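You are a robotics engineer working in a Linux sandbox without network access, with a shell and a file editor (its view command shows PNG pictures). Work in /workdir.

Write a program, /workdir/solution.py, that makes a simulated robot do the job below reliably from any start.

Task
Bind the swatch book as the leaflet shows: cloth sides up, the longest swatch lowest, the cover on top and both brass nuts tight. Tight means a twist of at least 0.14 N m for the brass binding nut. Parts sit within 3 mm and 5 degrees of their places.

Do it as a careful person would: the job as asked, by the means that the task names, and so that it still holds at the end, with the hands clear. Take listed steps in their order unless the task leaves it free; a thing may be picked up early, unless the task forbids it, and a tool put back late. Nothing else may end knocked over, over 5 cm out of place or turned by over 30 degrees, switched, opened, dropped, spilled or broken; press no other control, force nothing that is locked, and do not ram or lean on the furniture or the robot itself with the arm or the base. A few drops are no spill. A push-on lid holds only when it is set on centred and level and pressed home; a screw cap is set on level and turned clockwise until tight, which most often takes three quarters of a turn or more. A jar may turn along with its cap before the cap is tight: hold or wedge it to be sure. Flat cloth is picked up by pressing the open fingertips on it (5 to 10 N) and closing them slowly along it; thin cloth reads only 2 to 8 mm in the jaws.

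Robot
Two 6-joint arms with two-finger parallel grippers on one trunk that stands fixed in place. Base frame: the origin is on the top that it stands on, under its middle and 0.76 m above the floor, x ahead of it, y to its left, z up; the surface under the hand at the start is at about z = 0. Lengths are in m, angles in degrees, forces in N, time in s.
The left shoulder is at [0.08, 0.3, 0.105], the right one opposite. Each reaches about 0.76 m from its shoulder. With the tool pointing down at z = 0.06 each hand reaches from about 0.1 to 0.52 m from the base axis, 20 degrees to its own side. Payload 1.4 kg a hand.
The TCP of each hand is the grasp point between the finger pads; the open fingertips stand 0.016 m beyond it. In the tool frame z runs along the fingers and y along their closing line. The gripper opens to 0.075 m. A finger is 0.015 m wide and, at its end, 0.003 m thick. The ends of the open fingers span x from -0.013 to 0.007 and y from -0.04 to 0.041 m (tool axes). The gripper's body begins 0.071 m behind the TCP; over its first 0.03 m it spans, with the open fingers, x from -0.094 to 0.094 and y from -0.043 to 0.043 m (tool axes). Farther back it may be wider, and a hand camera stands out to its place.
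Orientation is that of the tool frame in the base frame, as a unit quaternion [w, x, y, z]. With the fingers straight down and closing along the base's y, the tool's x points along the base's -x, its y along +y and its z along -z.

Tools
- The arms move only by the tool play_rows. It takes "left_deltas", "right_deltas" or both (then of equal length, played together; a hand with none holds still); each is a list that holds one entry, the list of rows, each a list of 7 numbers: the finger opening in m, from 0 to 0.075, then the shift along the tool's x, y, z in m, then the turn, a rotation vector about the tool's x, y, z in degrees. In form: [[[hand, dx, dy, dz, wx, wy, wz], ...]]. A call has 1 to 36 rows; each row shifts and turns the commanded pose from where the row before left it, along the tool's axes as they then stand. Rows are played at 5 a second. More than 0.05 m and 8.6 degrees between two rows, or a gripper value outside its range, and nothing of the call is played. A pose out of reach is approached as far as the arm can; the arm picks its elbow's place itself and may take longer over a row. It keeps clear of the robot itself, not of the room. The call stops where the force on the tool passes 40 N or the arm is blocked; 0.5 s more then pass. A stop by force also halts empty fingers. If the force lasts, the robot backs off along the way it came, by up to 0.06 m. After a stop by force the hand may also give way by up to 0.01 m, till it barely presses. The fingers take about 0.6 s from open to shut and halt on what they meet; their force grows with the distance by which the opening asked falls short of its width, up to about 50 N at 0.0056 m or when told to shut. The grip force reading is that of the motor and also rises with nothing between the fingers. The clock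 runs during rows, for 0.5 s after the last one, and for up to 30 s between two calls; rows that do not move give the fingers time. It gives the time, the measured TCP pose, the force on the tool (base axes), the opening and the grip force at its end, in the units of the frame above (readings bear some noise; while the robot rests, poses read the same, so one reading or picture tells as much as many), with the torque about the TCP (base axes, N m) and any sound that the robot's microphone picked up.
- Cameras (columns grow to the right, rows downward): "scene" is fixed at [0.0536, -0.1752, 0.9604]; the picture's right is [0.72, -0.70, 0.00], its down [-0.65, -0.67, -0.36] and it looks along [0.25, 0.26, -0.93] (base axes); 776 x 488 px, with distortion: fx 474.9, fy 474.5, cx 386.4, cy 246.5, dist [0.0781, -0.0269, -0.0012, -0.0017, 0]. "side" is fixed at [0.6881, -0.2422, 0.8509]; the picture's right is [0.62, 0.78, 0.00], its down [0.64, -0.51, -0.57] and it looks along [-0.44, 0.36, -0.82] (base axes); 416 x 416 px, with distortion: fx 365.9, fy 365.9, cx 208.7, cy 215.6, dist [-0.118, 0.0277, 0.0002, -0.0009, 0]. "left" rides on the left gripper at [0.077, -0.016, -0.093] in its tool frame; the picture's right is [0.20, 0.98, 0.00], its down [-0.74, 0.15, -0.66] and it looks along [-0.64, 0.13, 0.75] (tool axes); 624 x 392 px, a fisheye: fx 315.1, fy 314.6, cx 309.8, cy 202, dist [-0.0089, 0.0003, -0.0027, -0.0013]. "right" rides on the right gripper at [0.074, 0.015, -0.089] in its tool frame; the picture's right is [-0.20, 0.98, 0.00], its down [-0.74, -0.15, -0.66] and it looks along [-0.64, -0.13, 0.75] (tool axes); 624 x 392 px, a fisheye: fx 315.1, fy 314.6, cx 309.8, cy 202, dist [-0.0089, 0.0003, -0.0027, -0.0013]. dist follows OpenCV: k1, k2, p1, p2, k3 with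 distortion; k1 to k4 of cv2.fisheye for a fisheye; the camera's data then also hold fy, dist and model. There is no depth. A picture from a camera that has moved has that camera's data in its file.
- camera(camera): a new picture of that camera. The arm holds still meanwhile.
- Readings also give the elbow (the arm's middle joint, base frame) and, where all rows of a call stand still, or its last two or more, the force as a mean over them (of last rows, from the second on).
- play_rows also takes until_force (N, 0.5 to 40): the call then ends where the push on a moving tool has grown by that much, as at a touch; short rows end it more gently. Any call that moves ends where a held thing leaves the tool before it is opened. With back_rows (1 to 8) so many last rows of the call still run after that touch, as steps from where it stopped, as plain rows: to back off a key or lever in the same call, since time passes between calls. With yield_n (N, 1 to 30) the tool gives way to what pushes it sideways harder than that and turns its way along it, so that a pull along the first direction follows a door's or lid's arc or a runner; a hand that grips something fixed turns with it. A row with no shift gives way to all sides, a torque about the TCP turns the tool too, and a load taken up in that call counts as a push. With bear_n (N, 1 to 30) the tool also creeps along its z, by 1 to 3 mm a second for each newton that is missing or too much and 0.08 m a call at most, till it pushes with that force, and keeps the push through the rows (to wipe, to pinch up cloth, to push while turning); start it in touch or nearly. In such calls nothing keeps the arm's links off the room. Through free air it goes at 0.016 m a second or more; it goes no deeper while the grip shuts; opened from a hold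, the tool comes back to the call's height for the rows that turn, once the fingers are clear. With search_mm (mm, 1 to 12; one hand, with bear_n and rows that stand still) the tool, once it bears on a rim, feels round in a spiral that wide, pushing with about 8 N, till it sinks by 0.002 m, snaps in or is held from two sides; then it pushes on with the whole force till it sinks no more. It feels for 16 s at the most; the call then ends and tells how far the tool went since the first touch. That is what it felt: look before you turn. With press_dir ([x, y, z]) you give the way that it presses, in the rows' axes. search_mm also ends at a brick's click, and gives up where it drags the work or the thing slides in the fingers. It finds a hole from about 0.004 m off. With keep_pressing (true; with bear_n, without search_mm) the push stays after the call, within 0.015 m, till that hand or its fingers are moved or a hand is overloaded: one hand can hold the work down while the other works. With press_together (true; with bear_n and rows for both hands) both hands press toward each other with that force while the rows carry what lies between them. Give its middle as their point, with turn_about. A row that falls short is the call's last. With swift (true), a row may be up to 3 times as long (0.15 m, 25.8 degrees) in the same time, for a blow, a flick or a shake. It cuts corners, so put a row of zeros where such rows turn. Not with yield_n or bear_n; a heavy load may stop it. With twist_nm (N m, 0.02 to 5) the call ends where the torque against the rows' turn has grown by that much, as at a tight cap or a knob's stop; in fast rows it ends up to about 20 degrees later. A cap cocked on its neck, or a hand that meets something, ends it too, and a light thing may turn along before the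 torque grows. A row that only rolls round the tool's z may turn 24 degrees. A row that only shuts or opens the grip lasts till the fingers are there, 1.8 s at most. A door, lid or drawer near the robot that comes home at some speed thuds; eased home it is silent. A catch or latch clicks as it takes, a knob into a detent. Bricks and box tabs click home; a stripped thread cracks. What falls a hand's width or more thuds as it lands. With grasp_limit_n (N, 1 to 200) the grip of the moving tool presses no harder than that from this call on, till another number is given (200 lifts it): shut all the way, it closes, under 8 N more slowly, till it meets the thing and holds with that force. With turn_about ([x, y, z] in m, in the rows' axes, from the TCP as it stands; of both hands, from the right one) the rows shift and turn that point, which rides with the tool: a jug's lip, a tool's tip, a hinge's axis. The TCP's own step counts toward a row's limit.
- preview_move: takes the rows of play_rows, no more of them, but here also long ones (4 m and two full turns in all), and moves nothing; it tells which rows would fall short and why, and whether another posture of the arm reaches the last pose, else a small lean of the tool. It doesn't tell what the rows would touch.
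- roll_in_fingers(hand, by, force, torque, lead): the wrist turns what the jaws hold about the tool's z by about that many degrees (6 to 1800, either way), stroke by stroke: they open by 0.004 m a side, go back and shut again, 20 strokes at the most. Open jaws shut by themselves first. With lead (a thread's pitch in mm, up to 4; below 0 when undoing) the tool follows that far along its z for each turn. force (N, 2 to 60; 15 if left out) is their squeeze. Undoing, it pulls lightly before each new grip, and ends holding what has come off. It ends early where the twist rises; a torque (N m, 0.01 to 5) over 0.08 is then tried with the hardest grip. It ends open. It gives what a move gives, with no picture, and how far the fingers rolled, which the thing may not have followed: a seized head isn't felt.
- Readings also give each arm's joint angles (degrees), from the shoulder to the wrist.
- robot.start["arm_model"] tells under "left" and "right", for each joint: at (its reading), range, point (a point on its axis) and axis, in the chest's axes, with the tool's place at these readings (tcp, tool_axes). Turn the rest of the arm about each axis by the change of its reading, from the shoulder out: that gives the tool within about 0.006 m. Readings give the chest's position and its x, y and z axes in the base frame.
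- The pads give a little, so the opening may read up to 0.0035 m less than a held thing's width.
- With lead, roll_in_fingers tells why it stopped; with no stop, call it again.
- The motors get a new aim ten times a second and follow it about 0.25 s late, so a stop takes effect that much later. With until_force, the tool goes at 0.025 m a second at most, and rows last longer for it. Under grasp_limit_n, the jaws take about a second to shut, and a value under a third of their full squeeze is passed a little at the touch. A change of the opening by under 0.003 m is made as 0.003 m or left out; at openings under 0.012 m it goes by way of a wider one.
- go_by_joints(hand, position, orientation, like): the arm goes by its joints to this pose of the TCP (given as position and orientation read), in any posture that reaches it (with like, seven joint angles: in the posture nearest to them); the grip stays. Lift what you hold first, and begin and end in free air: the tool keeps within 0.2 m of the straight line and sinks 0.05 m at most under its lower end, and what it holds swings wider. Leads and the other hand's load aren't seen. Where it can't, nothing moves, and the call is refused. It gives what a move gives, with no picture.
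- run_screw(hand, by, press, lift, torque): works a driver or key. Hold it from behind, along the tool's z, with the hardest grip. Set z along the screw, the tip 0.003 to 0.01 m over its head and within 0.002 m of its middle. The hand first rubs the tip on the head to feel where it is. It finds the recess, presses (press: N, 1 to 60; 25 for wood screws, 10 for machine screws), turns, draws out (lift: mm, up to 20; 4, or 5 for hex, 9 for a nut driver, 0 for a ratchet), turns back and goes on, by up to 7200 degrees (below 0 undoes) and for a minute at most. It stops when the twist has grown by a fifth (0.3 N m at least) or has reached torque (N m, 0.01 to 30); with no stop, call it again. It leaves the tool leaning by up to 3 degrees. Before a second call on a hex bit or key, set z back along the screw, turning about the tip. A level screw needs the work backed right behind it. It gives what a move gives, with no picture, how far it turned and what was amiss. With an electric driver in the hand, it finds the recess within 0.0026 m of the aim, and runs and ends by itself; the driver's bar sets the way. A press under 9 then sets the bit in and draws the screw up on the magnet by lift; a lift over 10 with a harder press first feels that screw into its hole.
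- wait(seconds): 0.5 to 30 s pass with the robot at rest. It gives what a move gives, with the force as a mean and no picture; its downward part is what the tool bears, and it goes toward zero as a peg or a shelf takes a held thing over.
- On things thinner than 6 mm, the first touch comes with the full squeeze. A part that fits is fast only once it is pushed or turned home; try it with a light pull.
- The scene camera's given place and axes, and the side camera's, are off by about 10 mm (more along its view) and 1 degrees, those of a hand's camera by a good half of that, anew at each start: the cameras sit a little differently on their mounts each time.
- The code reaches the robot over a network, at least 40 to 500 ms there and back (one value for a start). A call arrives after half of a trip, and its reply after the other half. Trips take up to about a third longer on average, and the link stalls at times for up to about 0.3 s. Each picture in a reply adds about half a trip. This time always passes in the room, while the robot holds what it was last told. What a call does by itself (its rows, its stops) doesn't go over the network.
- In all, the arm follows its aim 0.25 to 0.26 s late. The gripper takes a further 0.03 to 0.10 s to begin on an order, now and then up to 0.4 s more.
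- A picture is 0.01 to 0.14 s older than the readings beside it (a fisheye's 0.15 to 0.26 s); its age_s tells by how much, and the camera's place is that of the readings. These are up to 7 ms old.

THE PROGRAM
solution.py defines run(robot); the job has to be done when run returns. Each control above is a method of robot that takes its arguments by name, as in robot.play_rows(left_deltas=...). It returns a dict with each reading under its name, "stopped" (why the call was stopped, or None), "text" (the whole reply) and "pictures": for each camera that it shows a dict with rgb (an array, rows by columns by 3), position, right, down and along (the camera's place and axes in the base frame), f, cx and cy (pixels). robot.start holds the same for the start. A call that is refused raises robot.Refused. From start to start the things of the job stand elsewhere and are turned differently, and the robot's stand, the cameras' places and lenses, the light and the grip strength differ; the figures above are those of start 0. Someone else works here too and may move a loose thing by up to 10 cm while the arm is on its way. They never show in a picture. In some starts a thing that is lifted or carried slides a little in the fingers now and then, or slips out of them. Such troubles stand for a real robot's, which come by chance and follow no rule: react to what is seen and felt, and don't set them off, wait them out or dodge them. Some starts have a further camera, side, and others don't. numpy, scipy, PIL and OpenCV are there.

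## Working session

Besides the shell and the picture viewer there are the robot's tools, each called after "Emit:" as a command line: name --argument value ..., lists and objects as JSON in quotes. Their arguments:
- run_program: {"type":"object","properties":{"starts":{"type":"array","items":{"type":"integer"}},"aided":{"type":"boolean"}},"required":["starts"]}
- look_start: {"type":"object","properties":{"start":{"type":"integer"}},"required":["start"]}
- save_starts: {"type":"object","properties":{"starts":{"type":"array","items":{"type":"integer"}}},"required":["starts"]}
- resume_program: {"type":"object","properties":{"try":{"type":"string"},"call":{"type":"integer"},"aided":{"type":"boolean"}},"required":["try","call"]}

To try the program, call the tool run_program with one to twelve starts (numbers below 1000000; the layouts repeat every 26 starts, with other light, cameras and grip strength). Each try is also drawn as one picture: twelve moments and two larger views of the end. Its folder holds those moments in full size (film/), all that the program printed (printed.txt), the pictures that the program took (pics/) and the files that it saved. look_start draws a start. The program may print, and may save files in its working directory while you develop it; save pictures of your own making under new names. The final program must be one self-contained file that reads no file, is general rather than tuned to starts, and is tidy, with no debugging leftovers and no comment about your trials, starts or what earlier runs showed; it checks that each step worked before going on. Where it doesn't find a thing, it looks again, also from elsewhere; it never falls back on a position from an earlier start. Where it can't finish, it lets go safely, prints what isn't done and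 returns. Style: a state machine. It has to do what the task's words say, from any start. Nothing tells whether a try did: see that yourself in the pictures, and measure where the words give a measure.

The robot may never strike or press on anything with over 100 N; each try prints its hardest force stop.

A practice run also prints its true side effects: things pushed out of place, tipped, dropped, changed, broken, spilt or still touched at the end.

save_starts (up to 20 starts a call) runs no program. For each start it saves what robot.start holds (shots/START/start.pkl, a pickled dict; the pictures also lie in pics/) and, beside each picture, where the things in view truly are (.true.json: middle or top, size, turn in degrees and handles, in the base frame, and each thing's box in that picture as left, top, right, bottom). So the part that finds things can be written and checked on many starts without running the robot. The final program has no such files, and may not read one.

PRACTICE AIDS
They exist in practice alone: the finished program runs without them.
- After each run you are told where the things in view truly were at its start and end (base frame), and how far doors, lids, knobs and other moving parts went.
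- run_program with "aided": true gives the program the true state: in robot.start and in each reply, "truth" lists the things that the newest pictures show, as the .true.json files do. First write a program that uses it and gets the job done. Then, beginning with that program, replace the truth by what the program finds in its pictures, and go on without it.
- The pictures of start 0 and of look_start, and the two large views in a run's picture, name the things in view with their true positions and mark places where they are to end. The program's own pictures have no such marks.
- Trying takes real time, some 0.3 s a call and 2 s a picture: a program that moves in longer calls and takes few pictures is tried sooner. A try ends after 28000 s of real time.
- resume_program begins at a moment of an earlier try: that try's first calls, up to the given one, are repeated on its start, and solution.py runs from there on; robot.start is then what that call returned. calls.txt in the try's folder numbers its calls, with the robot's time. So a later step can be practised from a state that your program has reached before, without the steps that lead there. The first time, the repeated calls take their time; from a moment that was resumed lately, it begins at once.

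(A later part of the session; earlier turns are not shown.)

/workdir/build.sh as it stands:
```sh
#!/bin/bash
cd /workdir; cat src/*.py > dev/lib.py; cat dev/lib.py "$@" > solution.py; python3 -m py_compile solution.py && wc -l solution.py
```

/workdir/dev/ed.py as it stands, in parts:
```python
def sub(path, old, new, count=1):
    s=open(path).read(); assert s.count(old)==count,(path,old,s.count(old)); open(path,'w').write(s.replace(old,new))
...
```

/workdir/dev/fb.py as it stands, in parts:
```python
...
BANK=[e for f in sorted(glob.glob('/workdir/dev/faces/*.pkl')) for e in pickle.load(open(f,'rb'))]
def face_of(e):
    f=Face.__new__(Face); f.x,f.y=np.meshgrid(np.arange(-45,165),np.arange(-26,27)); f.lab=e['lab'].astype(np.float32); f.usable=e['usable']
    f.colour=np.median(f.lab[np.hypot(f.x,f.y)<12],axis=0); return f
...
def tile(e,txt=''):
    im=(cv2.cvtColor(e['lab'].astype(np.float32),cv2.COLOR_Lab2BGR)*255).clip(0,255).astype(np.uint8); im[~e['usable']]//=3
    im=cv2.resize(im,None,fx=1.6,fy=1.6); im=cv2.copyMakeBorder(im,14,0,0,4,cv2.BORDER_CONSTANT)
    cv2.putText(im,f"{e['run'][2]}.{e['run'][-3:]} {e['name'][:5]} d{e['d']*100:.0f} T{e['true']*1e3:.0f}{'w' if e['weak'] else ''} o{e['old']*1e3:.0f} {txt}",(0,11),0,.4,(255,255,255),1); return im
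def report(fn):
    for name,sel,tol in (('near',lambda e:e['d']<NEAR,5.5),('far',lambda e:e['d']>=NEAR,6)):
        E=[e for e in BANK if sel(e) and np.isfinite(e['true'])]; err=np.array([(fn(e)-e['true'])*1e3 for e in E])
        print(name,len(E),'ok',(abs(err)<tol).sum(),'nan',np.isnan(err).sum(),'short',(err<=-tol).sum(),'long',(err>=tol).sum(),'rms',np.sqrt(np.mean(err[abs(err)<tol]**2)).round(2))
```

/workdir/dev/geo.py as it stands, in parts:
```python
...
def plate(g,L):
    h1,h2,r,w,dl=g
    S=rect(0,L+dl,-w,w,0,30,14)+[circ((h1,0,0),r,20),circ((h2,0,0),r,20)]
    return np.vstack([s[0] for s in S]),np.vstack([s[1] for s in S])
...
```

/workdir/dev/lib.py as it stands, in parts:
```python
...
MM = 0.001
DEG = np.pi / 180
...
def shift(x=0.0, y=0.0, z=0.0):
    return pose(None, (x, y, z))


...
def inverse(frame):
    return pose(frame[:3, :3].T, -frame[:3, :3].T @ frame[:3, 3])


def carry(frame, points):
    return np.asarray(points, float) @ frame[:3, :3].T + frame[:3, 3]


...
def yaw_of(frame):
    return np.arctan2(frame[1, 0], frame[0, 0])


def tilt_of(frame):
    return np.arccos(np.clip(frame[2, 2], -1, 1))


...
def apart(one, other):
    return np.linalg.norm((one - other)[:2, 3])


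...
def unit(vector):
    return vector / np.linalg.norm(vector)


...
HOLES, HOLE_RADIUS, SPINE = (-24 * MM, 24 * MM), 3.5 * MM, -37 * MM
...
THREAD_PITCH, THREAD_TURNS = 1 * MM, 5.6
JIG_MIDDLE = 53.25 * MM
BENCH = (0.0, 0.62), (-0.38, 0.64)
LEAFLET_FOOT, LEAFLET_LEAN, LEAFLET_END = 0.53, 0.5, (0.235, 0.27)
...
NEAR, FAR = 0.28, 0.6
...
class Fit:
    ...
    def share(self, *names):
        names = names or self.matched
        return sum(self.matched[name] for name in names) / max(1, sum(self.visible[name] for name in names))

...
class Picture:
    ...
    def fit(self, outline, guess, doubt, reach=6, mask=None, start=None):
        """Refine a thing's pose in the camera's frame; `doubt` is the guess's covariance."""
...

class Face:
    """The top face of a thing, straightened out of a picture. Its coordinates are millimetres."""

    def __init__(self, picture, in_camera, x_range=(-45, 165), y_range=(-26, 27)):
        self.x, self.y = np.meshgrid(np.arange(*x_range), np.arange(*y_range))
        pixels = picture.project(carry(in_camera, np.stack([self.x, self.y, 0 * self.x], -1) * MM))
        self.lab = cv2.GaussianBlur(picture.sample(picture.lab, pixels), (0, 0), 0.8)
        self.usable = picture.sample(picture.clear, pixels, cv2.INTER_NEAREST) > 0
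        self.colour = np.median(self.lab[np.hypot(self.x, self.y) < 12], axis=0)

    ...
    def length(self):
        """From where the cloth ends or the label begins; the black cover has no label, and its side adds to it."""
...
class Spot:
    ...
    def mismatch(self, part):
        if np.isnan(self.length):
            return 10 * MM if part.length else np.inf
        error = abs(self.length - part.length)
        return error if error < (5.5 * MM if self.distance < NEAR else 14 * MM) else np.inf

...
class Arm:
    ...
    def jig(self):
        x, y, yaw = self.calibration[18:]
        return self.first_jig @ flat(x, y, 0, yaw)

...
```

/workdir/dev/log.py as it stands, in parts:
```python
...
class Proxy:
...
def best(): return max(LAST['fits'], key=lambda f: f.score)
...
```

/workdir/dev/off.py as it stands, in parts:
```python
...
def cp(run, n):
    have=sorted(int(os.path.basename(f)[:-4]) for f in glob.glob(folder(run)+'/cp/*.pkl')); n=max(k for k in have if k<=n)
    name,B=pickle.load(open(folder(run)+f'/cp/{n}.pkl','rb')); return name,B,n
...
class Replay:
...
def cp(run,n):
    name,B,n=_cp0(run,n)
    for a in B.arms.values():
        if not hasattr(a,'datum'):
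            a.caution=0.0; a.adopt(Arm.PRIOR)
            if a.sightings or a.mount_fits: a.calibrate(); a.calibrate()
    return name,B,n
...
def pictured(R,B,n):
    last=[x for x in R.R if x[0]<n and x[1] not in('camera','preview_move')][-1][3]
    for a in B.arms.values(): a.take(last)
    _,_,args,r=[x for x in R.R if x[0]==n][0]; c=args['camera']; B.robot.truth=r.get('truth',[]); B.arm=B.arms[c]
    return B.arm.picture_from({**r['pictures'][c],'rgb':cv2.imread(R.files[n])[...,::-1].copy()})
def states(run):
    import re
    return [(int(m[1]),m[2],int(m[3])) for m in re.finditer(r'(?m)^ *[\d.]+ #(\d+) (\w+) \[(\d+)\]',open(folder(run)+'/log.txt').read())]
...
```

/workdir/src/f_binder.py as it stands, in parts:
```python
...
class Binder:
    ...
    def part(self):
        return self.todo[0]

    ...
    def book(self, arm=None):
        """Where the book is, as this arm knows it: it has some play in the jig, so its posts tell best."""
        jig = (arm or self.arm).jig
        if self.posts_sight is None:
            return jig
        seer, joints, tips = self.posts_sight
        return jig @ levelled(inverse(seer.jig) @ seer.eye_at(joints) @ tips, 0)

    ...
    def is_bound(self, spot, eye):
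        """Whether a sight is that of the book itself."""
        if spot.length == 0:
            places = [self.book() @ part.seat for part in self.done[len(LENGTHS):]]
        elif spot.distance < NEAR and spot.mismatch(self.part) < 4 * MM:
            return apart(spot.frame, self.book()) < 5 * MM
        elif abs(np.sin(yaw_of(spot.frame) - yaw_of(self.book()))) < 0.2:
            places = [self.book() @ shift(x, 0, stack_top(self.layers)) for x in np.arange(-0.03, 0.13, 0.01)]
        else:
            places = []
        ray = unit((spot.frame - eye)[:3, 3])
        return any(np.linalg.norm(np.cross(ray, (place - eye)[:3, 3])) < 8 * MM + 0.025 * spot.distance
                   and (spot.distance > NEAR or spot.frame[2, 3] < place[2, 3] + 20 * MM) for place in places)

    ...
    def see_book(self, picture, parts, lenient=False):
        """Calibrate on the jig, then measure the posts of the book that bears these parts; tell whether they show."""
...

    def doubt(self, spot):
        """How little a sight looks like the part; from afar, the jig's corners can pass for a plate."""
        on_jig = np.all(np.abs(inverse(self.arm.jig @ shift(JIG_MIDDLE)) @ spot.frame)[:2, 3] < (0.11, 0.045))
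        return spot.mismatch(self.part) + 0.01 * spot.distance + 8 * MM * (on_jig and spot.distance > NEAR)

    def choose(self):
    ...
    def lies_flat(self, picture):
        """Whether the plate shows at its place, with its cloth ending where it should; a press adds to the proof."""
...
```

```bash
cd /workdir && sed -n 351,700p src/f_binder.py
```

```text
        return self.slide_clear if self.is_hemmed_in() and self.slides <= self.setbacks else self.grasp

    def measure(self, picture, frame, doubt):
        """The part's pose from a near picture; one that lies level also calibrates the arm."""
        part, guess = self.part, inverse(picture.eye) @ frame
        starts = guess, picture.best_shift(part.outline, guess, LEVEL, 8 * MM, MM)
        fit = picture.best_fit(part.outline, guess, doubt, 5, starts)
        if not part.shows(fit):
            raise Setback("it is no longer under the hand")
        frame = picture.eye @ fit.in_camera
        level = min(part.levels, key=lambda level: abs(level - frame[2, 3]))
        if self.arm.jig_sights and abs(level - frame[2, 3]) < part.level_doubt and tilt_of(frame) < 7 * DEG:
            if isinstance(part, Plate):
                self.arm.learn(picture, fit, level)
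            expected = inverse(picture.eye) @ levelled(frame, level)
            frame = picture.eye @ fit.drawn_to(expected, spread(1, 1, 1, MM), part.size_doubt)
            if abs(level - frame[2, 3]) < 3 * MM and (isinstance(part, Nut) or tilt_of(frame) < 3 * DEG):
                frame = levelled(frame, (level + frame[2, 3]) / 2)
        return frame

    def is_hemmed_in(self):
        """Whether the part is a plate that lies low, with too little room for a finger beside it."""
        part, plan = self.part, self.plan
        fingers = carry(plan.tool, list(product((-8 * MM, 6 * MM), (-39 * MM, 39 * MM), [FINGERTIP])))
        failures = sum(apart(old.frame, plan.frame) < 0.02 for old in self.failed)
        return (isinstance(part, Plate) and (plan.frame @ shift(part.middle))[2, 3] < REST_TOP + MM
                and self.room(plan.frame).around(fingers) < 5 * MM * (1 + failures))

    def slide_clear(self):
        """Set the fingertips on a hemmed-in plate and draw it to where it has more room."""
        arm, part, plan = self.arm, self.part, self.plan
        self.slides += 1
        top, room = (plan.frame @ shift(part.middle))[2, 3], self.room(plan.frame)
        tool = shift(z=top - 6 * MM - fingertip_height(plan.tool)) @ plan.tool

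        def roominess(move):
            halfway, there = (carry(blend(np.eye(4), move, share) @ plan.frame, part.footprint) for share in (0.5, 1))
            return np.minimum(room.around(np.vstack([halfway, there])[:, None]), 25 * MM).mean()

        moves = [shift(*point[:3]) for way in (0.02, 0.035, 0.05) for point in arc((0, 0, THICKNESS - top), way, 16)]
        moves = (move for move in sorted(moves, key=roominess, reverse=True)
                 if arm.reaches(move @ tool) and self.is_clear(arm, move @ tool))
        if (move := next(moves, None)) is None:
            return self.grasp
        arm.jaws = 20 * MM
        arm.travel(arm.curve(arm.joints, arm.posture(shift(z=0.035) @ tool)[0]), 2)
        arm.glide(tool, move @ tool, step=4 * MM)
        arm.rise()
        self.forget(plan.frame)
        self.spots.append(Spot(part.length, levelled(move @ plan.frame, THICKNESS), 0.2))
        return self.choose

    def grasp(self):
        arm, part, plan = self.arm, self.part, self.plan
        above, close = (arm.posture(shift(z=height) @ plan.tool)[0] for height in (0.035, 0.018))
        arm.travel(arm.curve(arm.joints, above) + [close], 2)
        frame = self.measure(arm.look(), plan.frame, spread(DEG, DEG, 4 * MM, 2 * MM))
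        arm.glide(shift(z=0.012) @ frame @ plan.grip, frame @ plan.grip, step=4 * MM)
        arm.settle(frame @ plan.grip, 1.2 * MM, 2)
        self.forget(frame)
        arm.set_jaws(0.0, grasp_limit_n=part.squeeze)
        if not self.is_holding():
            raise Setback("the fingers did not close on it")
        self.held = self.first_held = centred(inverse(arm.tool) @ frame)
        arm.load = carry(self.held, part.body)
        if isinstance(part, Plate) and frame[2, 3] > REST_TOP:
            self.rests.append(carry(frame @ shift(part.middle), patch((-0.04, 0.04), 0.042)))
        arm.glide(shift(z=0.01) @ arm.tool, lifted(arm.tool), step=0.015)
        return self.line_up if plan.direct else self.set_down

    def set_down(self):
        """Put the part on a free place of the bench, or else back where it lay, to be taken anew."""
        arm, part = self.arm, self.part
        self.at_book = False
        self.measure_held(arm.look())
        held = upright(self.held, 22 * DEG)
        place = next(chain(self.stopovers(arm, held, True), self.stopovers(arm, held, False), [self.plan.frame]))
        arm.swing_to(shift(z=0.075) @ place @ inverse(held))
        self.measure_held(arm.look())
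        self.lower_and_let_go(place, place[2, 3] - part.height)
        arm.rise(0.02)
        self.notice(arm.look(), [part.find])
        if all(spot.mismatch(part) > 6 * MM or apart(spot.frame, place) > 0.03 for spot in self.spots):
            self.spots.append(Spot(part.length, place, 0.2))
        return self.choose

    def lower_and_let_go(self, place, floor):
        """Lower the part onto its place, or as near as the fingertips allow above this height."""
        arm = self.arm
        tool = place @ inverse(upright(self.held, 26 * DEG))
        tool = shift(z=max(0.0, floor - fingertip_height(tool))) @ tool
        arm.glide(blend(tool, arm.tool, 0.25), step=6 * MM, hold=0)
        arm.glide(tool, step=3 * MM)
        arm.set_jaws(self.part.width + 12 * MM)
        self.held = None

    # States: binding it

    def line_up(self):
        """Carry the part to beside its posts, where the camera sees past it, and measure both."""
        arm, part = self.arm, self.part
        picture = self.see_held()
        entry = self.over_posts((0, 0)) @ self.held
        mask = picture.without(carry(inverse(arm.mount) @ self.held, part.body))
        around = np.array([(-5, 0), (5, 0), (0, -5), (0, 5)]) * MM
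        posts = np.array([(HOLES[post] + x, y, POST_TOP - depth)
                          for post, (x, y), depth in product(part.posts, around, (10 * MM, 0))])

        def worth(offset):
            eye = beside(offset) @ arm.mount
            in_view = picture.sample(mask, picture.project(carry(inverse(eye) @ self.book(), posts)), cv2.INTER_NEAREST)
            slant = apart(eye, entry) / (eye[2, 3] - POST_TOP)
            return in_view.mean() - 3 * np.hypot(*offset) - 0.2 * slant

        def beside(offset, height=22 * MM):
            return entry @ shift(*offset, height) @ inverse(self.held)

        def way_in(offset):
            """In line with the way on to the posts, so that the joints' play is the same in both places."""
            return beside(1.3 * offset, 36 * MM), beside(offset, 29 * MM), beside(offset)

        offsets = map(np.array, product(np.arange(-0.075, 0.031, 0.015), np.arange(-0.08, 0.081, 0.01)))
        ways = (way for way in map(way_in, sorted(offsets, key=worth, reverse=True)) if arm.reaches(*way))
        for looks, (first, *rest) in enumerate(islice(ways, 0, 9, 4)):
            arm.swing_to(first)
            self.at_book = True
            arm.glide(*rest, step=8 * MM, hold=2)
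            if self.see_book(self.see_held(), self.done, lenient=looks > 0):
                return self.thread
        raise Setback("its posts are not to be seen")

    def over_posts(self, nudge):
        """The tool's pose at which the part, nudged sideways, just touches the tips of its posts."""
        entry = self.entry(self.arm, self.held, 1.5 * DEG)
        if entry is None:
            raise Setback("it has slid too far in the fingers")
        return entry @ shift(*nudge) @ inverse(self.held)

    def is_threaded(self):
        self.see_held()
        part, frame = self.part, self.arm.tool @ self.held
        bores = carry(frame, [(x, 0, -part.height) for x in part.bores])
        return bores[:, 2].max() < POST_TOP - part.sink and apart(frame, self.book() @ part.seat) < 5 * MM

    def thread(self):
        """Lower the part over the tips of its posts, wiggling it if need be, until they have entered it."""
        arm = self.arm
        for nudge in NUDGES:
            tool = self.over_posts(nudge)
            arm.glide(shift(z=20 * MM) @ tool, shift(z=10 * MM) @ tool, shift(z=4 * MM) @ tool, step=8 * MM)
            self.see_book(self.see_held(), self.done)
            tool = self.over_posts(nudge)
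            arm.settle(shift(z=3 * MM) @ tool)
            for points in ([WIGGLE[-1]], WIGGLE):
                arm.glide(*(shift(*point) @ tool for point in points), step=1.7 * MM, hold=2)
                if self.is_threaded():
                    return self.lay_down if isinstance(self.part, Plate) else self.start_nut
            arm.glide(shift(z=12 * MM) @ arm.tool, step=4 * MM)
        raise Setback("it does not go onto the posts")

    def lay_down(self):
        self.lower_and_let_go(self.book() @ self.part.seat, stack_top(self.layers) + 0.5 * MM)
        return self.inspect

    def pictures_of_book(self):
        """Draw the open hand back, and take pictures of the plate's place: along the book, then across it."""
        arm, part = self.arm, self.part
        crosswise = [pinch(part.middle, 0, *np.radians(angles)) for angles in product((-90, 90), (0, -15, 15))]
        along, *across = (view_of(arm, part, self.book() @ part.seat, grip) for grip in [self.plan.grip] + crosswise)
        arm.jaws = part.gap
        for view in chain([along], islice(filter(arm.reaches, across), 1)):
            arm.glide(shift(z=max(0.0, view[2, 3] - arm.tool[2, 3])) @ arm.tool, view, hold=2)
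            yield arm.look()

    def lies_flat(self, picture):
        """Whether the plate shows at its place, with its cloth ending where it should; a press adds to the proof."""
        part, guess = self.part, inverse(picture.eye) @ self.book() @ self.part.seat
        starts = [guess] + [picture.best_shift(part.outline, guess @ turn(z=yaw * DEG), LEVEL, 1.5 * MM, 0.5 * MM)
                            for yaw in (0, -1.5, 1.5)]
        fit = picture.best_fit(part.outline, guess, spread(0.3 * DEG, 1.2 * DEG, 0.8 * MM, 0.4 * MM), 3, starts)
        error = inverse(guess) @ fit.in_camera
        rise = np.abs(carry(error, part.body) - part.body)[:, 2].max()
        length = Face(picture, fit.in_camera).cloth_end(19, 24) - SPINE
        return (np.hypot(*error[:2, 3]) < 3 * MM and rise < 2.5 * MM and fit.share("near", "far") > 0.4
                and abs(length - part.length) < (2.6 + 0.7 * self.presses) * MM
                and fit.share("hole 0", "hole 1") > 0.35 - 0.1 * self.presses)

    def inspect(self):
        part, pictures = self.part, []
        for picture in self.pictures_of_book():
            self.see_book(picture, self.done + [part])
            if self.lies_flat(picture):
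                return self.tick_off()
            pictures.append(picture)
        loose = chain(*(self.notice(picture, [find_plates], stack_top(self.layers) + 5 * MM) for picture in pictures))
        if self.presses >= 2 or any(spot.mismatch(part) < 6 * MM for spot in loose):
            self.at_book = False
            raise Setback("it is not in its place")
        return self.press

    def press(self):
        """Push a plate that hangs on the posts down, with a fingertip on either side of them."""
        arm = self.arm
        self.presses += 1
        tool = self.book() @ self.part.seat @ shift(-self.part.middle, 0, 0) @ self.plan.grip
        tool = shift(z=self.part.seat[2, 3] + MM - fingertip_height(tool)) @ tool
        arm.jaws = 32 * MM
        arm.glide(shift(z=POST_TOP - self.part.seat[2, 3] + 15 * MM) @ tool)
        arm.follow(arm.straight(tool, step=4 * MM), until_force=12)
        arm.glide(shift(z=POST_TOP - self.part.seat[2, 3] + 15 * MM) @ tool)
        return self.inspect

    def tick_off(self):
        self.done.append(self.todo.pop(0))
        self.steps = self.setbacks = self.slides = self.presses = self.turns = self.twists = 0
        self.at_book, self.plan, self.failed = False, None, []
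        return self.choose

    # States: screwing a nut on

    def turn_nut(self, step, **options):
        """Shut the fingers on the nut and turn it clockwise as far as the wrist goes."""
        arm, held = self.arm, inverse(self.arm.tool) @ self.nut
        held[1, 3] = 0
        yaws = sweep(arm, self.nut, held)
        room = wrapped(yaw_of(self.nut) - yaws.mean()) + np.ptp(yaws) / 2 if len(yaws) else 0
        if room < 20 * DEG:
            raise Setback("the arm cannot turn it")
        angles = np.linspace(0, room, int(np.ceil(room / step)) + 1)[1:]
        tools = [self.nut @ flat(0, 0, -0.5 * MM - THREAD_PITCH * angle / (2 * np.pi), -angle) @ inverse(held)
                 for angle in angles]
        arm.jaws, roll = 0.0, arm.joints[-1]
        arm.follow(arm.straight(*tools, angle=step + DEG), 1, **options)
        self.turns += abs(arm.joints[-1] - roll) / (2 * np.pi)
        self.nut = arm.tool @ held
        if not self.is_holding():
            raise Setback("the fingers did not close on it")

    def start_nut(self):
        nut, self.held, self.turns = self.arm.tool @ self.held, None, 0
        self.nut = levelled(nut, nut[2, 3])
        self.turn_nut(8 * DEG, grasp_limit_n=30)
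        return self.wind_back

    def wind_back(self):
        """Let go of the nut and turn the wrist back round it."""
        arm, part = self.arm, self.part
        if arm.stopped:
            arm.let_go(part.turning_gap)
        nut = levelled(self.nut, max(self.nut[2, 3], part.seat[2, 3]))
        grip, yaws = part.turning_grip, part.stroke(arm, nut)
        first = yaws.mean() + wrapped(yaw_of(arm.tool @ inverse(grip)) - yaws.mean())
        steps = np.linspace(first, yaws[0], int(abs(yaws[0] - first) / (18 * DEG)) + 2)
        path = arm.straight(*(flat(*nut[:3, 3], yaw) @ grip for yaw in steps), angle=19 * DEG)
        arm.jaws = part.turning_gap
        if not arm.follow(path, 2, swift=True):
            raise Setback("the open fingers were stopped beside it")
        arm.retrim(path[-1])
        if not self.see_nut(1.2 * MM):
            raise Setback("it is not on its post")
        self.nut = flat(*self.nut[:3, 3], yaw_of(arm.tool @ inverse(grip)))
        return self.run_down if self.turns < THREAD_TURNS - 1 else self.tighten

    def run_down(self):
        """A quick stroke, with a grip so light that it slips rather than forces the thread."""
        self.turn_nut(16 * DEG, grasp_limit_n=self.part.light_squeeze, swift=True)
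        return self.wind_back

    def tighten(self):
        """Slow strokes with a firm grip, until two in a row have ended because the twist rose enough."""
        arm, part = self.arm, self.part
        if self.turns > 2.5 * THREAD_TURNS:
            self.turns = THREAD_TURNS - 2
            raise Setback("it does not get tight")
        twist_nm = part.ample_twist if self.turns < 1.6 * THREAD_TURNS else part.least_twist
        self.turn_nut(6 * DEG, grasp_limit_n=part.squeeze, twist_nm=twist_nm)
        self.twists = self.twists + 1 if "torque" in (arm.reply["stopped"] or "") else 0
        return self.check_nut if self.twists >= 2 else self.wind_back

    def check_nut(self):
        """A tight nut must also be down on the cover."""
        arm, part = self.arm, self.part
        arm.let_go(part.turning_gap)
        if not self.see_nut(10 * MM) or self.nut[2, 3] > part.seat[2, 3] + 3.5 * MM:
            raise Setback("it is stiff, but not down on the cover")
        arm.rise()
        return self.tick_off()

    def revisit_nut(self):
        """Look whether the nut has stayed on its post, and if so bring the fingers round it again."""
        arm, part = self.arm, self.part
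        grip, yaws = part.turning_grip, part.stroke(arm, self.book() @ part.seat)
        arm.jaws = part.turning_gap
        for yaw in yaws[0], yaws[len(yaws) // 2]:
            arm.swing_to(shift(z=0.04) @ flat(*(self.book() @ part.seat)[:3, 3], yaw) @ grip)
            if self.see_nut(10 * MM):
                tool = flat(*self.nut[:3, 3], yaw) @ grip
                arm.glide(shift(z=0.015) @ tool, tool, step=5 * MM)
                return self.wind_back
        self.at_book = False
        return self.recover

    # States: ending

    def recover(self):
        """Get the hand free, and find out where the part is now."""
        arm = self.arm
        if self.held is not None and self.is_holding():
            arm.rise()
            return self.set_down
        self.held = None
        arm.let_go(self.part.gap)
        arm.rise()
        if self.arms["right"].first_jig is None:
            return self.locate_jig
        if self.at_book:
            return self.inspect if isinstance(self.part, Plate) else self.revisit_nut
        self.notice(arm.look(), [self.part.find])
        return self.choose

    def finish(self):
        """Put down what the hand still holds, get both hands clear, and tell how far the job is."""
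        arm, steps = self.arm, []
        if self.todo:
            steps += [arm.rise, self.set_down] if self.held is not None and self.is_holding() else []
            steps += [partial(arm.let_go, self.part.gap), arm.rise]
        for step in steps + [arm.park, self.other(arm).park]:
            try:
                step()
            except self.troubles as trouble:
                print(f"While clearing the hands: {trouble}")
        print("Not done: " + ", ".join(part.name for part in self.todo) if self.todo else "The book is bound.")


def run(robot):
    Binder(robot).run()
```

```bash
cd /workdir && cat dev/ed.py && cat dev/fb.py && cat > /tmp/e1.py <<'EOF'
exec(open('/workdir/dev/ed.py').read())
sub(F, '''        elif spot.distance < NEAR and spot.mismatch(self.part) < 4 * MM:
            return apart(spot.frame, self.book()) < 5 * MM
        elif abs(np.sin(yaw_of(spot.frame) - yaw_of(self.book()))) < 0.2:
''', '''        elif spot.distance < NEAR and spot.mismatch(self.part) < 4 * MM and np.cos(yaw) > -0.98:
            return apart(spot.frame, self.book()) < 5 * MM
        elif abs(np.sin(yaw)) < 0.2:
''')
sub(F, '''        """Whether a sight is that of the book itself."""
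''', '''        """Whether a sight is that of the book itself."""
        yaw = yaw_of(spot.frame) - yaw_of(self.book())
''')
sub(F, '''    def doubt(self, spot):
        """How little a sight looks like the part; from afar, the jig's corners can pass for a plate."""
        on_jig = np.all(np.abs(inverse(self.arm.jig @ shift(JIG_MIDDLE)) @ spot.frame)[:2, 3] < (0.11, 0.045))
        return spot.mismatch(self.part) + 0.01 * spot.distance + 8 * MM * (on_jig and spot.distance > NEAR)
''', '''    def over_jig(self, *points):
        """Whether any of these points lies over the jig."""
        return (np.abs(carry(inverse(self.arm.jig @ shift(JIG_MIDDLE)), points)[:, :2]) < JIG_HALF).all(1).any()

    def doubt(self, spot):
        """How little a sight looks like the part; from afar, the jig's corners can pass for a plate."""
        may_be_jig = spot.distance > NEAR and self.over_jig(spot.frame[:3, 3])
        return spot.mismatch(self.part) + 0.01 * spot.distance + 8 * MM * may_be_jig
''')
sub(A, 'JIG_MIDDLE = 53.25 * MM\n', 'JIG_MIDDLE, JIG_HALF = 53.25 * MM, (110 * MM, 45 * MM)\n')
sub(F, '''        if self.arm.jig_sights and abs(level - frame[2, 3]) < part.level_doubt and tilt_of(frame) < 7 * DEG:
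''', '''        may_lean = tilt_of(frame) > 7 * DEG or isinstance(part, Plate) and self.over_jig(*carry(frame, part.body))
        if self.arm.jig_sights and abs(level - frame[2, 3]) < part.level_doubt and not may_lean:
''')
EOF
python3 /tmp/e1.py && ./build.sh
```

```text
def sub(path, old, new, count=1):
    s=open(path).read(); assert s.count(old)==count,(path,old,s.count(old)); open(path,'w').write(s.replace(old,new))
A,P,C,D,E_,F,L='src/a_head.py','src/b_picture.py','src/c_find.py','src/d_arm.py','src/e_parts.py','src/f_binder.py','dev/log.py'
def between(path, start, end, new):
    s=open(path).read(); i=s.index(start); j=s.index(end,i+1); open(path,'w').write(s[:i]+new+s[j:])
exec(open('/workdir/dev/off.py').read())
BANK=[e for f in sorted(glob.glob('/workdir/dev/faces/*.pkl')) for e in pickle.load(open(f,'rb'))]
def face_of(e):
    f=Face.__new__(Face); f.x,f.y=np.meshgrid(np.arange(-45,165),np.arange(-26,27)); f.lab=e['lab'].astype(np.float32); f.usable=e['usable']
    f.colour=np.median(f.lab[np.hypot(f.x,f.y)<12],axis=0); return f
# label the unlabelled by colour
for run in {e['run'] for e in BANK}:
    E=[e for e in BANK if e['run']==run]
    for e in E: c=face_of(e).colour; e['c']=np.r_[c[0]*.25,c[1:]/(c[0]+16)*60]
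    good=[e for e in E if abs(e['old']-e['true'])<.004]
    for e in E:
        g=min(good,key=lambda g:np.linalg.norm(g['c']-e['c'])+1e3*(g is e)); e['weak']=False
        if np.isnan(e['true']) and np.linalg.norm(g['c']-e['c'])<5 and run.startswith('031'): e['true']=g['true']; e['weak']=True
def tile(e,txt=''):
    im=(cv2.cvtColor(e['lab'].astype(np.float32),cv2.COLOR_Lab2BGR)*255).clip(0,255).astype(np.uint8); im[~e['usable']]//=3
    im=cv2.resize(im,None,fx=1.6,fy=1.6); im=cv2.copyMakeBorder(im,14,0,0,4,cv2.BORDER_CONSTANT)
    cv2.putText(im,f"{e['run'][2]}.{e['run'][-3:]} {e['name'][:5]} d{e['d']*100:.0f} T{e['true']*1e3:.0f}{'w' if e['weak'] else ''} o{e['old']*1e3:.0f} {txt}",(0,11),0,.4,(255,255,255),1); return im
def report(fn):
    for name,sel,tol in (('near',lambda e:e['d']<NEAR,5.5),('far',lambda e:e['d']>=NEAR,6)):
        E=[e for e in BANK if sel(e) and np.isfinite(e['true'])]; err=np.array([(fn(e)-e['true'])*1e3 for e in E])
        print(name,len(E),'ok',(abs(err)<tol).sum(),'nan',np.isnan(err).sum(),'short',(err<=-tol).sum(),'long',(err>=tol).sum(),'rms',np.sqrt(np.mean(err[abs(err)<tol]**2)).round(2))
1792 solution.py
```

```bash
cd /workdir && cat > /tmp/t1.py <<'EOF'
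exec(open('/workdir/dev/fb.py').read())
E=[e for e in BANK if e['d']<NEAR and np.isfinite(e['true']) and e['true']>.09]
bad=[e for e in E if abs(face_of(e).length()-e['true'])>.0055]
rng=np.random.default_rng(0)
good=[e for e in E if abs(face_of(e).length()-e['true'])<.003]
T=[tile(e) for e in bad][:20]+[tile(good[i]) for i in rng.choice(len(good),12)]
while len(T)%4: T.append(T[0]*0)
cv2.imwrite('v/a.png',np.vstack([np.hstack(T[i:i+4]) for i in range(0,len(T),4)]))
print(len(bad))
EOF
python3 /tmp/t1.py
```

```text
17
```

View /workdir/v/a.png

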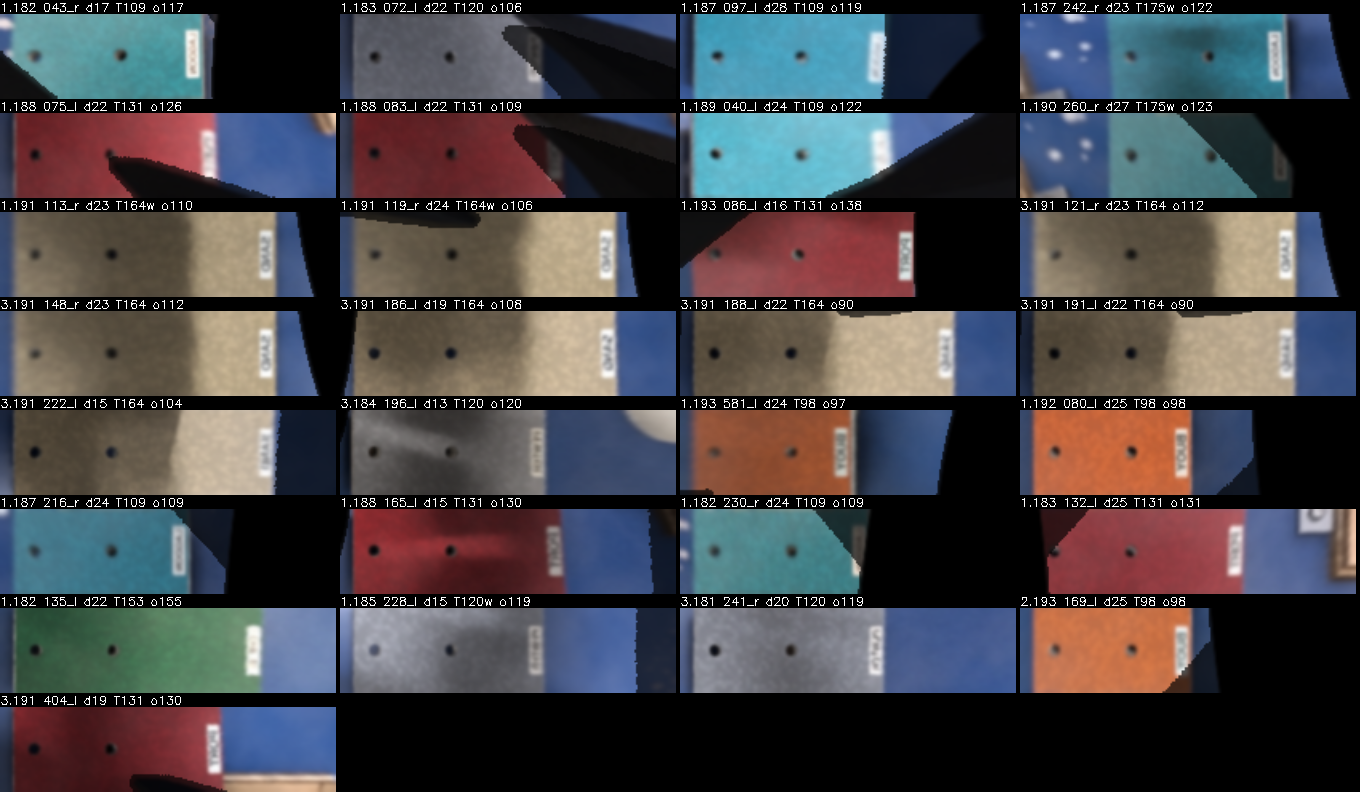

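```bash
cd /workdir && cat > /tmp/t2.py <<'EOF'
exec(open('/workdir/dev/fb.py').read())
PAR=dict(pale=10,hue=.15)
def label_start(self):
    lanes=[np.median(self.lab[np.abs(self.y[:,0]-y)<half],axis=0)+(16,0,0) for y,half in ((0,14),(-21,3),(21,3))]
    lanes=np.array(lanes)
    paleness=lanes[...,0]-np.hypot(lanes[...,1],lanes[...,2])
    hue=lanes[1:]/np.linalg.norm(lanes[1:],axis=2,keepdims=True)
    same=np.linalg.norm(hue-unit(self.colour+(16,0,0)),axis=2).max(0)<PAR['hue']
    contrast=np.convolve(paleness[0]-paleness[1:].max(0),np.ones(5)/5,'same')
    for x,s,c,u in zip(self.x[0],same,contrast,self.usable.mean(0)):
        if x>40:
            if not s or u<.7: break
            if c>PAR['pale']: return x
    return 40
def cloth_end(self, low, high):
        first=max(40,label_start(self)-12)
        lanes = (np.abs(self.y[:, 0]) >= low) & (np.abs(self.y[:, 0]) < high)
        usable = self.usable[lanes, 1:] & self.usable[lanes, :-1]
        steps = (np.diff(self.lab[lanes], axis=1) * usable[..., None]).sum(0) / (usable.sum(0)[:, None] + 1e-6)
        shade = unit(self.colour + (16, 0, 0))
        steps -= 0.4 * np.outer(steps @ shade, shade)  # a shadow only scales the colour
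        for index in np.flatnonzero(self.x[0, 4:-9] > first):
            if usable[:, index + 7].mean() < 0.3:
                break
            change, shading = steps[index:index + 8].sum(0), steps[index - 8:index].sum(0)
            if min(np.linalg.norm(change), np.linalg.norm(change - shading)) > 7.5:
                sharpest = np.linalg.norm(steps[index + 3:index + 12], axis=1).argmax()
                return (self.x[0, index + 3 + sharpest] + 0.5) * MM
        return np.nan
for e in BANK: e['face']=face_of(e); e['base']=e['face'].length()
report(lambda e:e['base'])
Face.cloth_end=cloth_end
for pale,hue in ((10,.15),(6,.15),(10,.1),(10,.22),(6,.22),(14,.22)):
    PAR.update(pale=pale,hue=hue); print(PAR)
    for e in BANK: e['new']=e['face'].length()
    report(lambda e:e['new'])
    ch=[e for e in BANK if not (abs(e['new']-e['base'])<.003 or (np.isnan(e['new']) and np.isnan(e['base'])))]
    print(' changed',len(ch),'fixed',sum(abs(e['new']-e['true'])<.006 for e in ch),'broken',sum(abs(e['base']-e['true'])<.006 and not abs(e['new']-e['true'])<.006 for e in ch),'unlabelled',sum(np.isnan(e['true']) for e in ch))
EOF
python3 /tmp/t2.py
```

```text
near 1170 ok 982 nan 155 short 14 long 19 rms 1.0
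far 1458 ok 1184 nan 184 short 64 long 26 rms 1.79
{'pale': 10, 'hue': 0.15}
near 1170 ok 991 nan 154 short 6 long 19 rms 1.0
far 1458 ok 1185 nan 184 short 63 long 26 rms 1.79
 changed 10 fixed 10 broken 0 unlabelled 0
{'pale': 6, 'hue': 0.15}
near 1170 ok 991 nan 154 short 6 long 19 rms 1.0
far 1458 ok 1184 nan 184 short 64 long 26 rms 1.79
 changed 11 fixed 9 broken 0 unlabelled 1
{'pale': 10, 'hue': 0.1}
near 1170 ok 991 nan 154 short 6 long 19 rms 1.0
far 1458 ok 1184 nan 184 short 64 long 26 rms 1.79
 changed 9 fixed 9 broken 0 unlabelled 0
{'pale': 10, 'hue': 0.22}
near 1170 ok 991 nan 154 short 6 long 19 rms 1.0
far 1458 ok 1185 nan 184 short 63 long 26 rms 1.79
 changed 10 fixed 10 broken 0 unlabelled 0
{'pale': 6, 'hue': 0.22}
near 1170 ok 991 nan 154 short 6 long 19 rms 1.0
far 1458 ok 1184 nan 184 short 64 long 26 rms 1.79
 changed 11 fixed 9 broken 0 unlabelled 1
{'pale': 14, 'hue': 0.22}
near 1170 ok 990 nan 154 short 7 long 19 rms 1.0
far 1458 ok 1184 nan 184 short 64 long 26 rms 1.79
 changed 8 fixed 8 broken 0 unlabelled 0
```

```bash
cd /workdir && cat > /tmp/e2.py <<'EOF'
exec(open('/workdir/dev/ed.py').read())
sub(C, '''    def cloth_end(self, low, high):
''', '''    def label(self):
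        """Where a pale label begins, if the cloth's hue runs on to one, through light and shade; else NaN."""
        lanes = np.array([np.median(self.lab[np.abs(self.y[:, 0] - y) < half], axis=0) + BLACK
                          for y, half in ((0, 14), (-21, 3), (21, 3))])
        paleness = lanes[..., 0] - np.hypot(lanes[..., 1], lanes[..., 2])
        contrast = np.convolve(paleness[0] - paleness[1:].max(0), np.full(5, 0.2), "same")
        hues = lanes[1:] / np.linalg.norm(lanes[1:], axis=2, keepdims=True)
        is_cloth = (np.linalg.norm(hues - self.hue, axis=2).max(0) < 0.15) & (self.usable.mean(0) >= 0.7)
        for index in np.flatnonzero((self.x[0] > 40) & (~is_cloth | (contrast > 10))):
            return self.x[0, index] if is_cloth[index] else np.nan
        return np.nan

    def cloth_end(self, low, high):
''')
sub(C, '''        shade = unit(self.colour + (16, 0, 0))
        steps -= 0.4 * np.outer(steps @ shade, shade)  # a shadow only scales the colour
        for index in np.flatnonzero(self.x[0, 4:-9] > 40):
''', '''        steps -= 0.4 * np.outer(steps @ self.hue, self.hue)
        for index in np.flatnonzero(self.x[0, 4:-9] > np.fmax(40, self.label() - 12)):
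''')
EOF
ls -t /tmp/*.py | head -20; grep -l lies_flat /tmp/*.py; cat dev/off.py
```

```text
/tmp/e2.py
/tmp/t2.py
/tmp/t1.py
/tmp/e1.py
/tmp/t3.py
/tmp/tail_across.py
/tmp/sh.py
/tmp/tail178.py
/tmp/e3.py
/tmp/t67.py
/tmp/t66.py
/tmp/t65.py
/tmp/t64.py
/tmp/t63.py
/tmp/t62.py
/tmp/t61.py
/tmp/t60.py
/tmp/t.py
/tmp/e4.py
/tmp/v1.py
/tmp/f_cover.py
/tmp/tail_across.py
"""offline access to a run: exec the library + dev logging, load checkpoints, replay replies"""
import os, sys, glob, json, pickle
os.environ['REPLAY']='1'
exec(compile(''.join(open(f).read() for f in sorted(glob.glob('/workdir/src/*.py'))+['/workdir/dev/dbg.py','/workdir/dev/log.py']),'lib_all','exec'))
def folder(run): return glob.glob(f'/workdir/runs/{run}*')[0] if not os.path.isdir(f'/workdir/runs/{run}') else f'/workdir/runs/{run}'
def cp(run, n):
    have=sorted(int(os.path.basename(f)[:-4]) for f in glob.glob(folder(run)+'/cp/*.pkl')); n=max(k for k in have if k<=n)
    name,B=pickle.load(open(folder(run)+f'/cp/{n}.pkl','rb')); return name,B,n
def pic(run, file, B, opening=.075):
    d=json.load(open(folder(run)+f'/pics/{file}.json')); d['rgb']=cv2.imread(folder(run)+f'/pics/{file}.png')[...,::-1].copy()
    side=file.split('_')[1]
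    if side not in B.arms: return Picture(d)
    a=B.arms[side]; read=camera_pose(d)@inverse(a.nominal_mount); a.joints=a.solve(read,a.posture(read)[0],a.chain)[0]; a.opening=opening; B.arm=a
    return a.picture_from(d)
class Replay:
    class Refused(Exception): pass
    def __init__(s, run, n=0):
        s.dir=folder(run); f=open(s.dir+'/replies.pkl','rb'); s.R=[]
        try:
            while True: s.R.append(pickle.load(f))
        except EOFError: pass
        s.start=s.R.pop(0)[3]; files=[f for f in sorted(glob.glob(s.dir+'/pics/*.png')) if not os.path.basename(f).startswith('000')]
        cams=[r for r in s.R if r[1]=='camera']; s.files={r[0]:f for r,f in zip(cams,files)}; s.seek(n)
    def seek(s,n): s.i=sum(r[0]<=n for r in s.R)
    def __getattr__(s, name):
        def call(**k):
            if s.i>=len(s.R): raise SystemExit('replay ended')
            n,what,args,r=s.R[s.i]
            if name=='camera':
                while what!='camera':
                    for a in s.B.arms.values(): a.take(r)
                    s.i+=1; n,what,args,r=s.R[s.i]
                s.i+=1; c=args['camera']
                if c!=k['camera']: raise SystemExit(f'replay diverged at {n}')
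                return {**r,'pictures':{c:{**r['pictures'][c],'rgb':cv2.imread(s.files[n])[...,::-1].copy()}}}
            if what=='camera': return [x for x in s.R[:s.i] if x[1]!='camera'][-1][3]
            s.i+=1; return r
        return call
def resume(run, n=None):
    if n is None: R=Replay(run); B=Binder(Proxy(R)); R.B=B; return B.prepare,B
    name,B,n=cp(run,n); R=Replay(run,n); R.B=B; B.robot=Proxy(R,n)
    for a in B.arms.values(): a.robot=B.robot
    return getattr(B,name),B
def steps(state, count):
    for _ in range(count):
        state=state()
        if not state: break
    return state
def at(run, n):
    """Binder and picture of camera call n"""
    R=Replay(run); n=min(x[0] for x in R.R if x[0]>=n and x[1]=='camera'); name,B,k=cp(run,n-1); B.robot=Proxy(R,n)
    for a in B.arms.values():
        a.robot=B.robot; last=[x for x in R.R if x[0]<n and x[1]!='camera']
        if last: a.take(last[-1][3])
    _,_,args,r=[x for x in R.R if x[0]==n][0]; c=args['camera']; d={**r['pictures'][c],'rgb':cv2.imread(R.files[n])[...,::-1].copy()}; B.robot.truth=r.get('truth',[])
    if c not in B.arms: return B,Picture(d)
    B.arm=B.arms[c]; return B,B.arm.picture_from(d)
def view(p,*items,name='a',k=2):
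    overlay('/tmp/ov',p,*items,k=k); cv2.imwrite(f'/workdir/v/{name}.png',cv2.imread('/tmp/ov.jpg'))
def bank(*patterns, states=None):
    for f in sorted(f for p in patterns for f in glob.glob(f'/workdir/dev/bank/{p}.pkl')):
        for e in pickle.load(open(f,'rb')):
            if states is None or e['state'] in states: yield e
def opened(e):
    a=pickle.loads(e['arm']); return a,a.picture_from({**e['data'],'rgb':cv2.imread(e['file'])[...,::-1].copy()})
_cp0=cp
def cp(run,n):
    name,B,n=_cp0(run,n)
    for a in B.arms.values():
        if not hasattr(a,'datum'):
            a.caution=0.0; a.adopt(Arm.PRIOR)
            if a.sightings or a.mount_fits: a.calibrate(); a.calibrate()
    return name,B,n
def crop(p,X,*items,k=5,r=70):
    overlay('/tmp/ov',p,*items,k=k); im=cv2.imread('/tmp/ov.jpg'); u=(p.project(X)*k).astype(int); r*=k
    im=cv2.copyMakeBorder(im,r,r,r,r,cv2.BORDER_CONSTANT); return im[max(0,u[1]):u[1]+2*r,max(0,u[0]):u[0]+2*r]
def sheet(ims,cols=3,name='a'):
    h,w=ims[0].shape[:2]; ims=[cv2.resize(i,(w,h)) for i in ims]
    while len(ims)%cols: ims.append(ims[0]*0)
    cv2.imwrite(f'/workdir/v/{name}.png',np.vstack([np.hstack(ims[i:i+cols]) for i in range(0,len(ims),cols)]))
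_cp1=cp
def cp(run,n):
    name,B,n=_cp1(run,n)
    for p in B.todo+B.done:
        if p.name=='the cover': p.outline=cover_outline
    return name,B,n
def pictured(R,B,n):
    last=[x for x in R.R if x[0]<n and x[1] not in('camera','preview_move')][-1][3]
    for a in B.arms.values(): a.take(last)
    _,_,args,r=[x for x in R.R if x[0]==n][0]; c=args['camera']; B.robot.truth=r.get('truth',[]); B.arm=B.arms[c]
    return B.arm.picture_from({**r['pictures'][c],'rgb':cv2.imread(R.files[n])[...,::-1].copy()})
def states(run):
    import re
    return [(int(m[1]),m[2],int(m[3])) for m in re.finditer(r'(?m)^ *[\d.]+ #(\d+) (\w+) \[(\d+)\]',open(folder(run)+'/log.txt').read())]
_cp2=cp
def cp(run,n):
    name,B,n=_cp2(run,n)
    if not hasattr(B,'posts_sight'):
        a=B.arm; B.posts_sight=None if a.first_jig is None else (a,a.joints,inverse(a.eye_at(a.joints))@a.jig@B.back)
    return name,B,n
```

```bash
cd /workdir && cat > /tmp/e2.py <<'EOF'
exec(open('/workdir/dev/ed.py').read())
sub(C, '''class Face:
''', '''def hue_of(lab):
    """The direction of a colour, which a shadow leaves as it is."""
    scaled = lab + (16, 0, 0)
    return scaled / np.linalg.norm(scaled, axis=-1, keepdims=True)


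class Face:
''')
sub(C, '''    def cloth_end(self, low, high):
''', '''    def label_start(self):
        """Where a pale label begins, if the cloth runs on to one, through light and shade; else NaN."""
        lanes = np.array([np.median(self.lab[np.abs(self.y[:, 0] - y) < half], axis=0)
                          for y, half in ((0, 14), (-21, 3), (21, 3))])
        paleness = lanes[..., 0] - np.hypot(lanes[..., 1], lanes[..., 2])
        is_label = np.convolve(paleness[0] - paleness[1:].max(0), np.full(5, 0.2), "same") > 10
        strays = np.linalg.norm(hue_of(lanes[1:]) - hue_of(self.colour), axis=2).max(0)
        is_cloth = (strays < 0.15) & (self.usable.mean(0) >= 0.7)
        stops = np.flatnonzero((self.x[0] > 40) & (is_label | ~is_cloth))
        return self.x[0, stops[0]] if len(stops) and is_cloth[stops[0]] else np.nan

    def cloth_end(self, low, high):
''')
sub(C, '''        shade = unit(self.colour + (16, 0, 0))
        steps -= 0.4 * np.outer(steps @ shade, shade)  # a shadow only scales the colour
        for index in np.flatnonzero(self.x[0, 4:-9] > 40):
''', '''        hue = hue_of(self.colour)
        steps -= 0.4 * np.outer(steps @ hue, hue)
        for index in np.flatnonzero(self.x[0, 4:-9] > np.fmax(40, self.label_start() - 12)):
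''')
EOF
python3 /tmp/e2.py && ./build.sh && cat > /tmp/t2.py <<'EOF'
exec(open('/workdir/dev/fb.py').read())
report(lambda e:face_of(e).length())
EOF
python3 /tmp/t2.py; cat /tmp/t3.py | head -40; cat /tmp/tail_across.py
```

```text
1809 solution.py
near 1170 ok 991 nan 154 short 6 long 19 rms 1.0
far 1458 ok 1185 nan 184 short 63 long 26 rms 1.79
exec(open('/workdir/dev/fb.py').read())
report(lambda e:e['old'])
bad=[e for e in BANK if e['d']<NEAR and np.isfinite(e['true']) and abs(e['old']-e['true'])>.0055]
sheet([tile(e) for e in bad[:60]],5); print(len(bad), sum(np.isnan(e['true']) for e in BANK))

def both(B):
    good = False
    for k, picture in enumerate(B.pictures_of_book()):
        B.see_book(picture, B.done + [B.part])
        r = B.lies_flat(picture); good |= r
        say('    VIEW', k, B.arm.side, r, round((Face(picture, best().in_camera).cloth_end(19, 24) - SPINE - B.part.length) * 1e3, 1))
        if isinstance(B.todo[1], Plate):
            first = B.todo.pop(0); B.presses = 2
            say('    NEG', k, B.lies_flat(picture), round((Face(picture, best().in_camera).cloth_end(19, 24) - SPINE - B.part.length) * 1e3, 1)); B.todo.insert(0, first); B.presses = 0
    if good and len(B.done) == 8:
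        B.todo = B.todo[:1]
    return B.tick_off() if good else _inspect(B)
_inspect = Binder.inspect
both.__name__ = 'inspect'
Binder.inspect = both
wrap(Binder, 'inspect', enter('inspect'))
```

```bash
cd /workdir && cat > /tmp/t4.py <<'EOF'
exec(open('/workdir/dev/off.py').read())
import io, contextlib
out=[]
for run in sys.argv[2:]:
    S=states(run); R=Replay(run)
    for (n,s,k),(m,s2,k2) in zip(S,S[1:]):
        if s!='inspect': continue
        cams=[x[0] for x in R.R if n<x[0]<=m and x[1]=='camera']
        if not cams: continue
        name,B,_=cp(run,n); B.robot=Proxy(R,n)
        for j,c in enumerate(cams):
            with contextlib.redirect_stdout(io.StringIO()):
                p=pictured(R,B,c); B.see_book(p,B.done+[B.part]); r=B.lies_flat(p); fit=best()
            f=Face(p,fit.in_camera)
            out.append(dict(run=run,call=c,view=j,name=B.part.name,true=B.part.length,r=r,next=s2,ticked=k2>k,presses=B.presses,lab=f.lab.astype(np.float16),usable=f.usable,shares={k:fit.share(k) for k in fit.matched},d=0,weak=False,old=f.cloth_end(19,24)-SPINE))
pickle.dump(out,open(sys.argv[1],'wb')); print(len(out))
EOF
(python3 /tmp/t4.py /tmp/in1.pkl 031_start18{2,3,4,5,6,7,8,9} 032_start193 2>&1 | tail -3) & python3 /tmp/t4.py /tmp/in2.pkl 031_start19{0,1,2,3} 033_start{175,178,181,184,191,193} 2>&1 | tail -3; wait
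```

```text
    S=states(run); R=Replay(run)
  File "<string>", line 94, in states
FileNotFoundError: [Errno 2] No such file or directory: '/workdir/runs/031_start182/log.txt'
    S=states(run); R=Replay(run)
  File "<string>", line 94, in states
FileNotFoundError: [Errno 2] No such file or directory: '/workdir/runs/031_start190/log.txt'
```

```bash
cd /workdir && for r in 026 027 028 029 030 032 033; do echo $r $(ls -d runs/${r}_*/ | wc -l) $(ls runs/${r}_*/log.txt 2>/dev/null| wc -l) $(ls runs/${r}_*/replies.pkl 2>/dev/null| wc -l) $(ls -d runs/${r}_* | sed 's/.*start//' | tr '\n' ' '); done; df -h /workdir | tail -1
```

```text
026 1 1 0 124
027 12 12 12 134 135 136 138 139 142 143 145 148 150 151 154
028 12 12 12 156 157 158 159 163 166 167 170 172 173 175 177
029 12 12 12 160 161 162 164 165 168 174 176 178 179 180 181
030 1 1 1 178
032 1 1 1 193
033 6 6 6 175 178 181 184 191 193
/dev/vda        252G  5.3G   76G   7% /
```

```bash
cd /workdir && (timeout 560 python3 /tmp/t4.py /tmp/in1.pkl $(cd runs; ls -d 028_* 032_* 033_start17*) 2>&1 | tail -3) & cd /workdir; timeout 560 python3 /tmp/t4.py /tmp/in2.pkl $(cd runs; ls -d 029_* 033_start18* 033_start19*) 2>&1 | tail -3; wait
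```

```text
    p=pictured(R,B,c); B.see_book(p,B.done+[B.part]); r=B.lies_flat(p); fit=best()
  File "<string>", line 91, in pictured
KeyError: 49
    p=pictured(R,B,c); B.see_book(p,B.done+[B.part]); r=B.lies_flat(p); fit=best()
  File "<string>", line 91, in pictured
KeyError: 50
```

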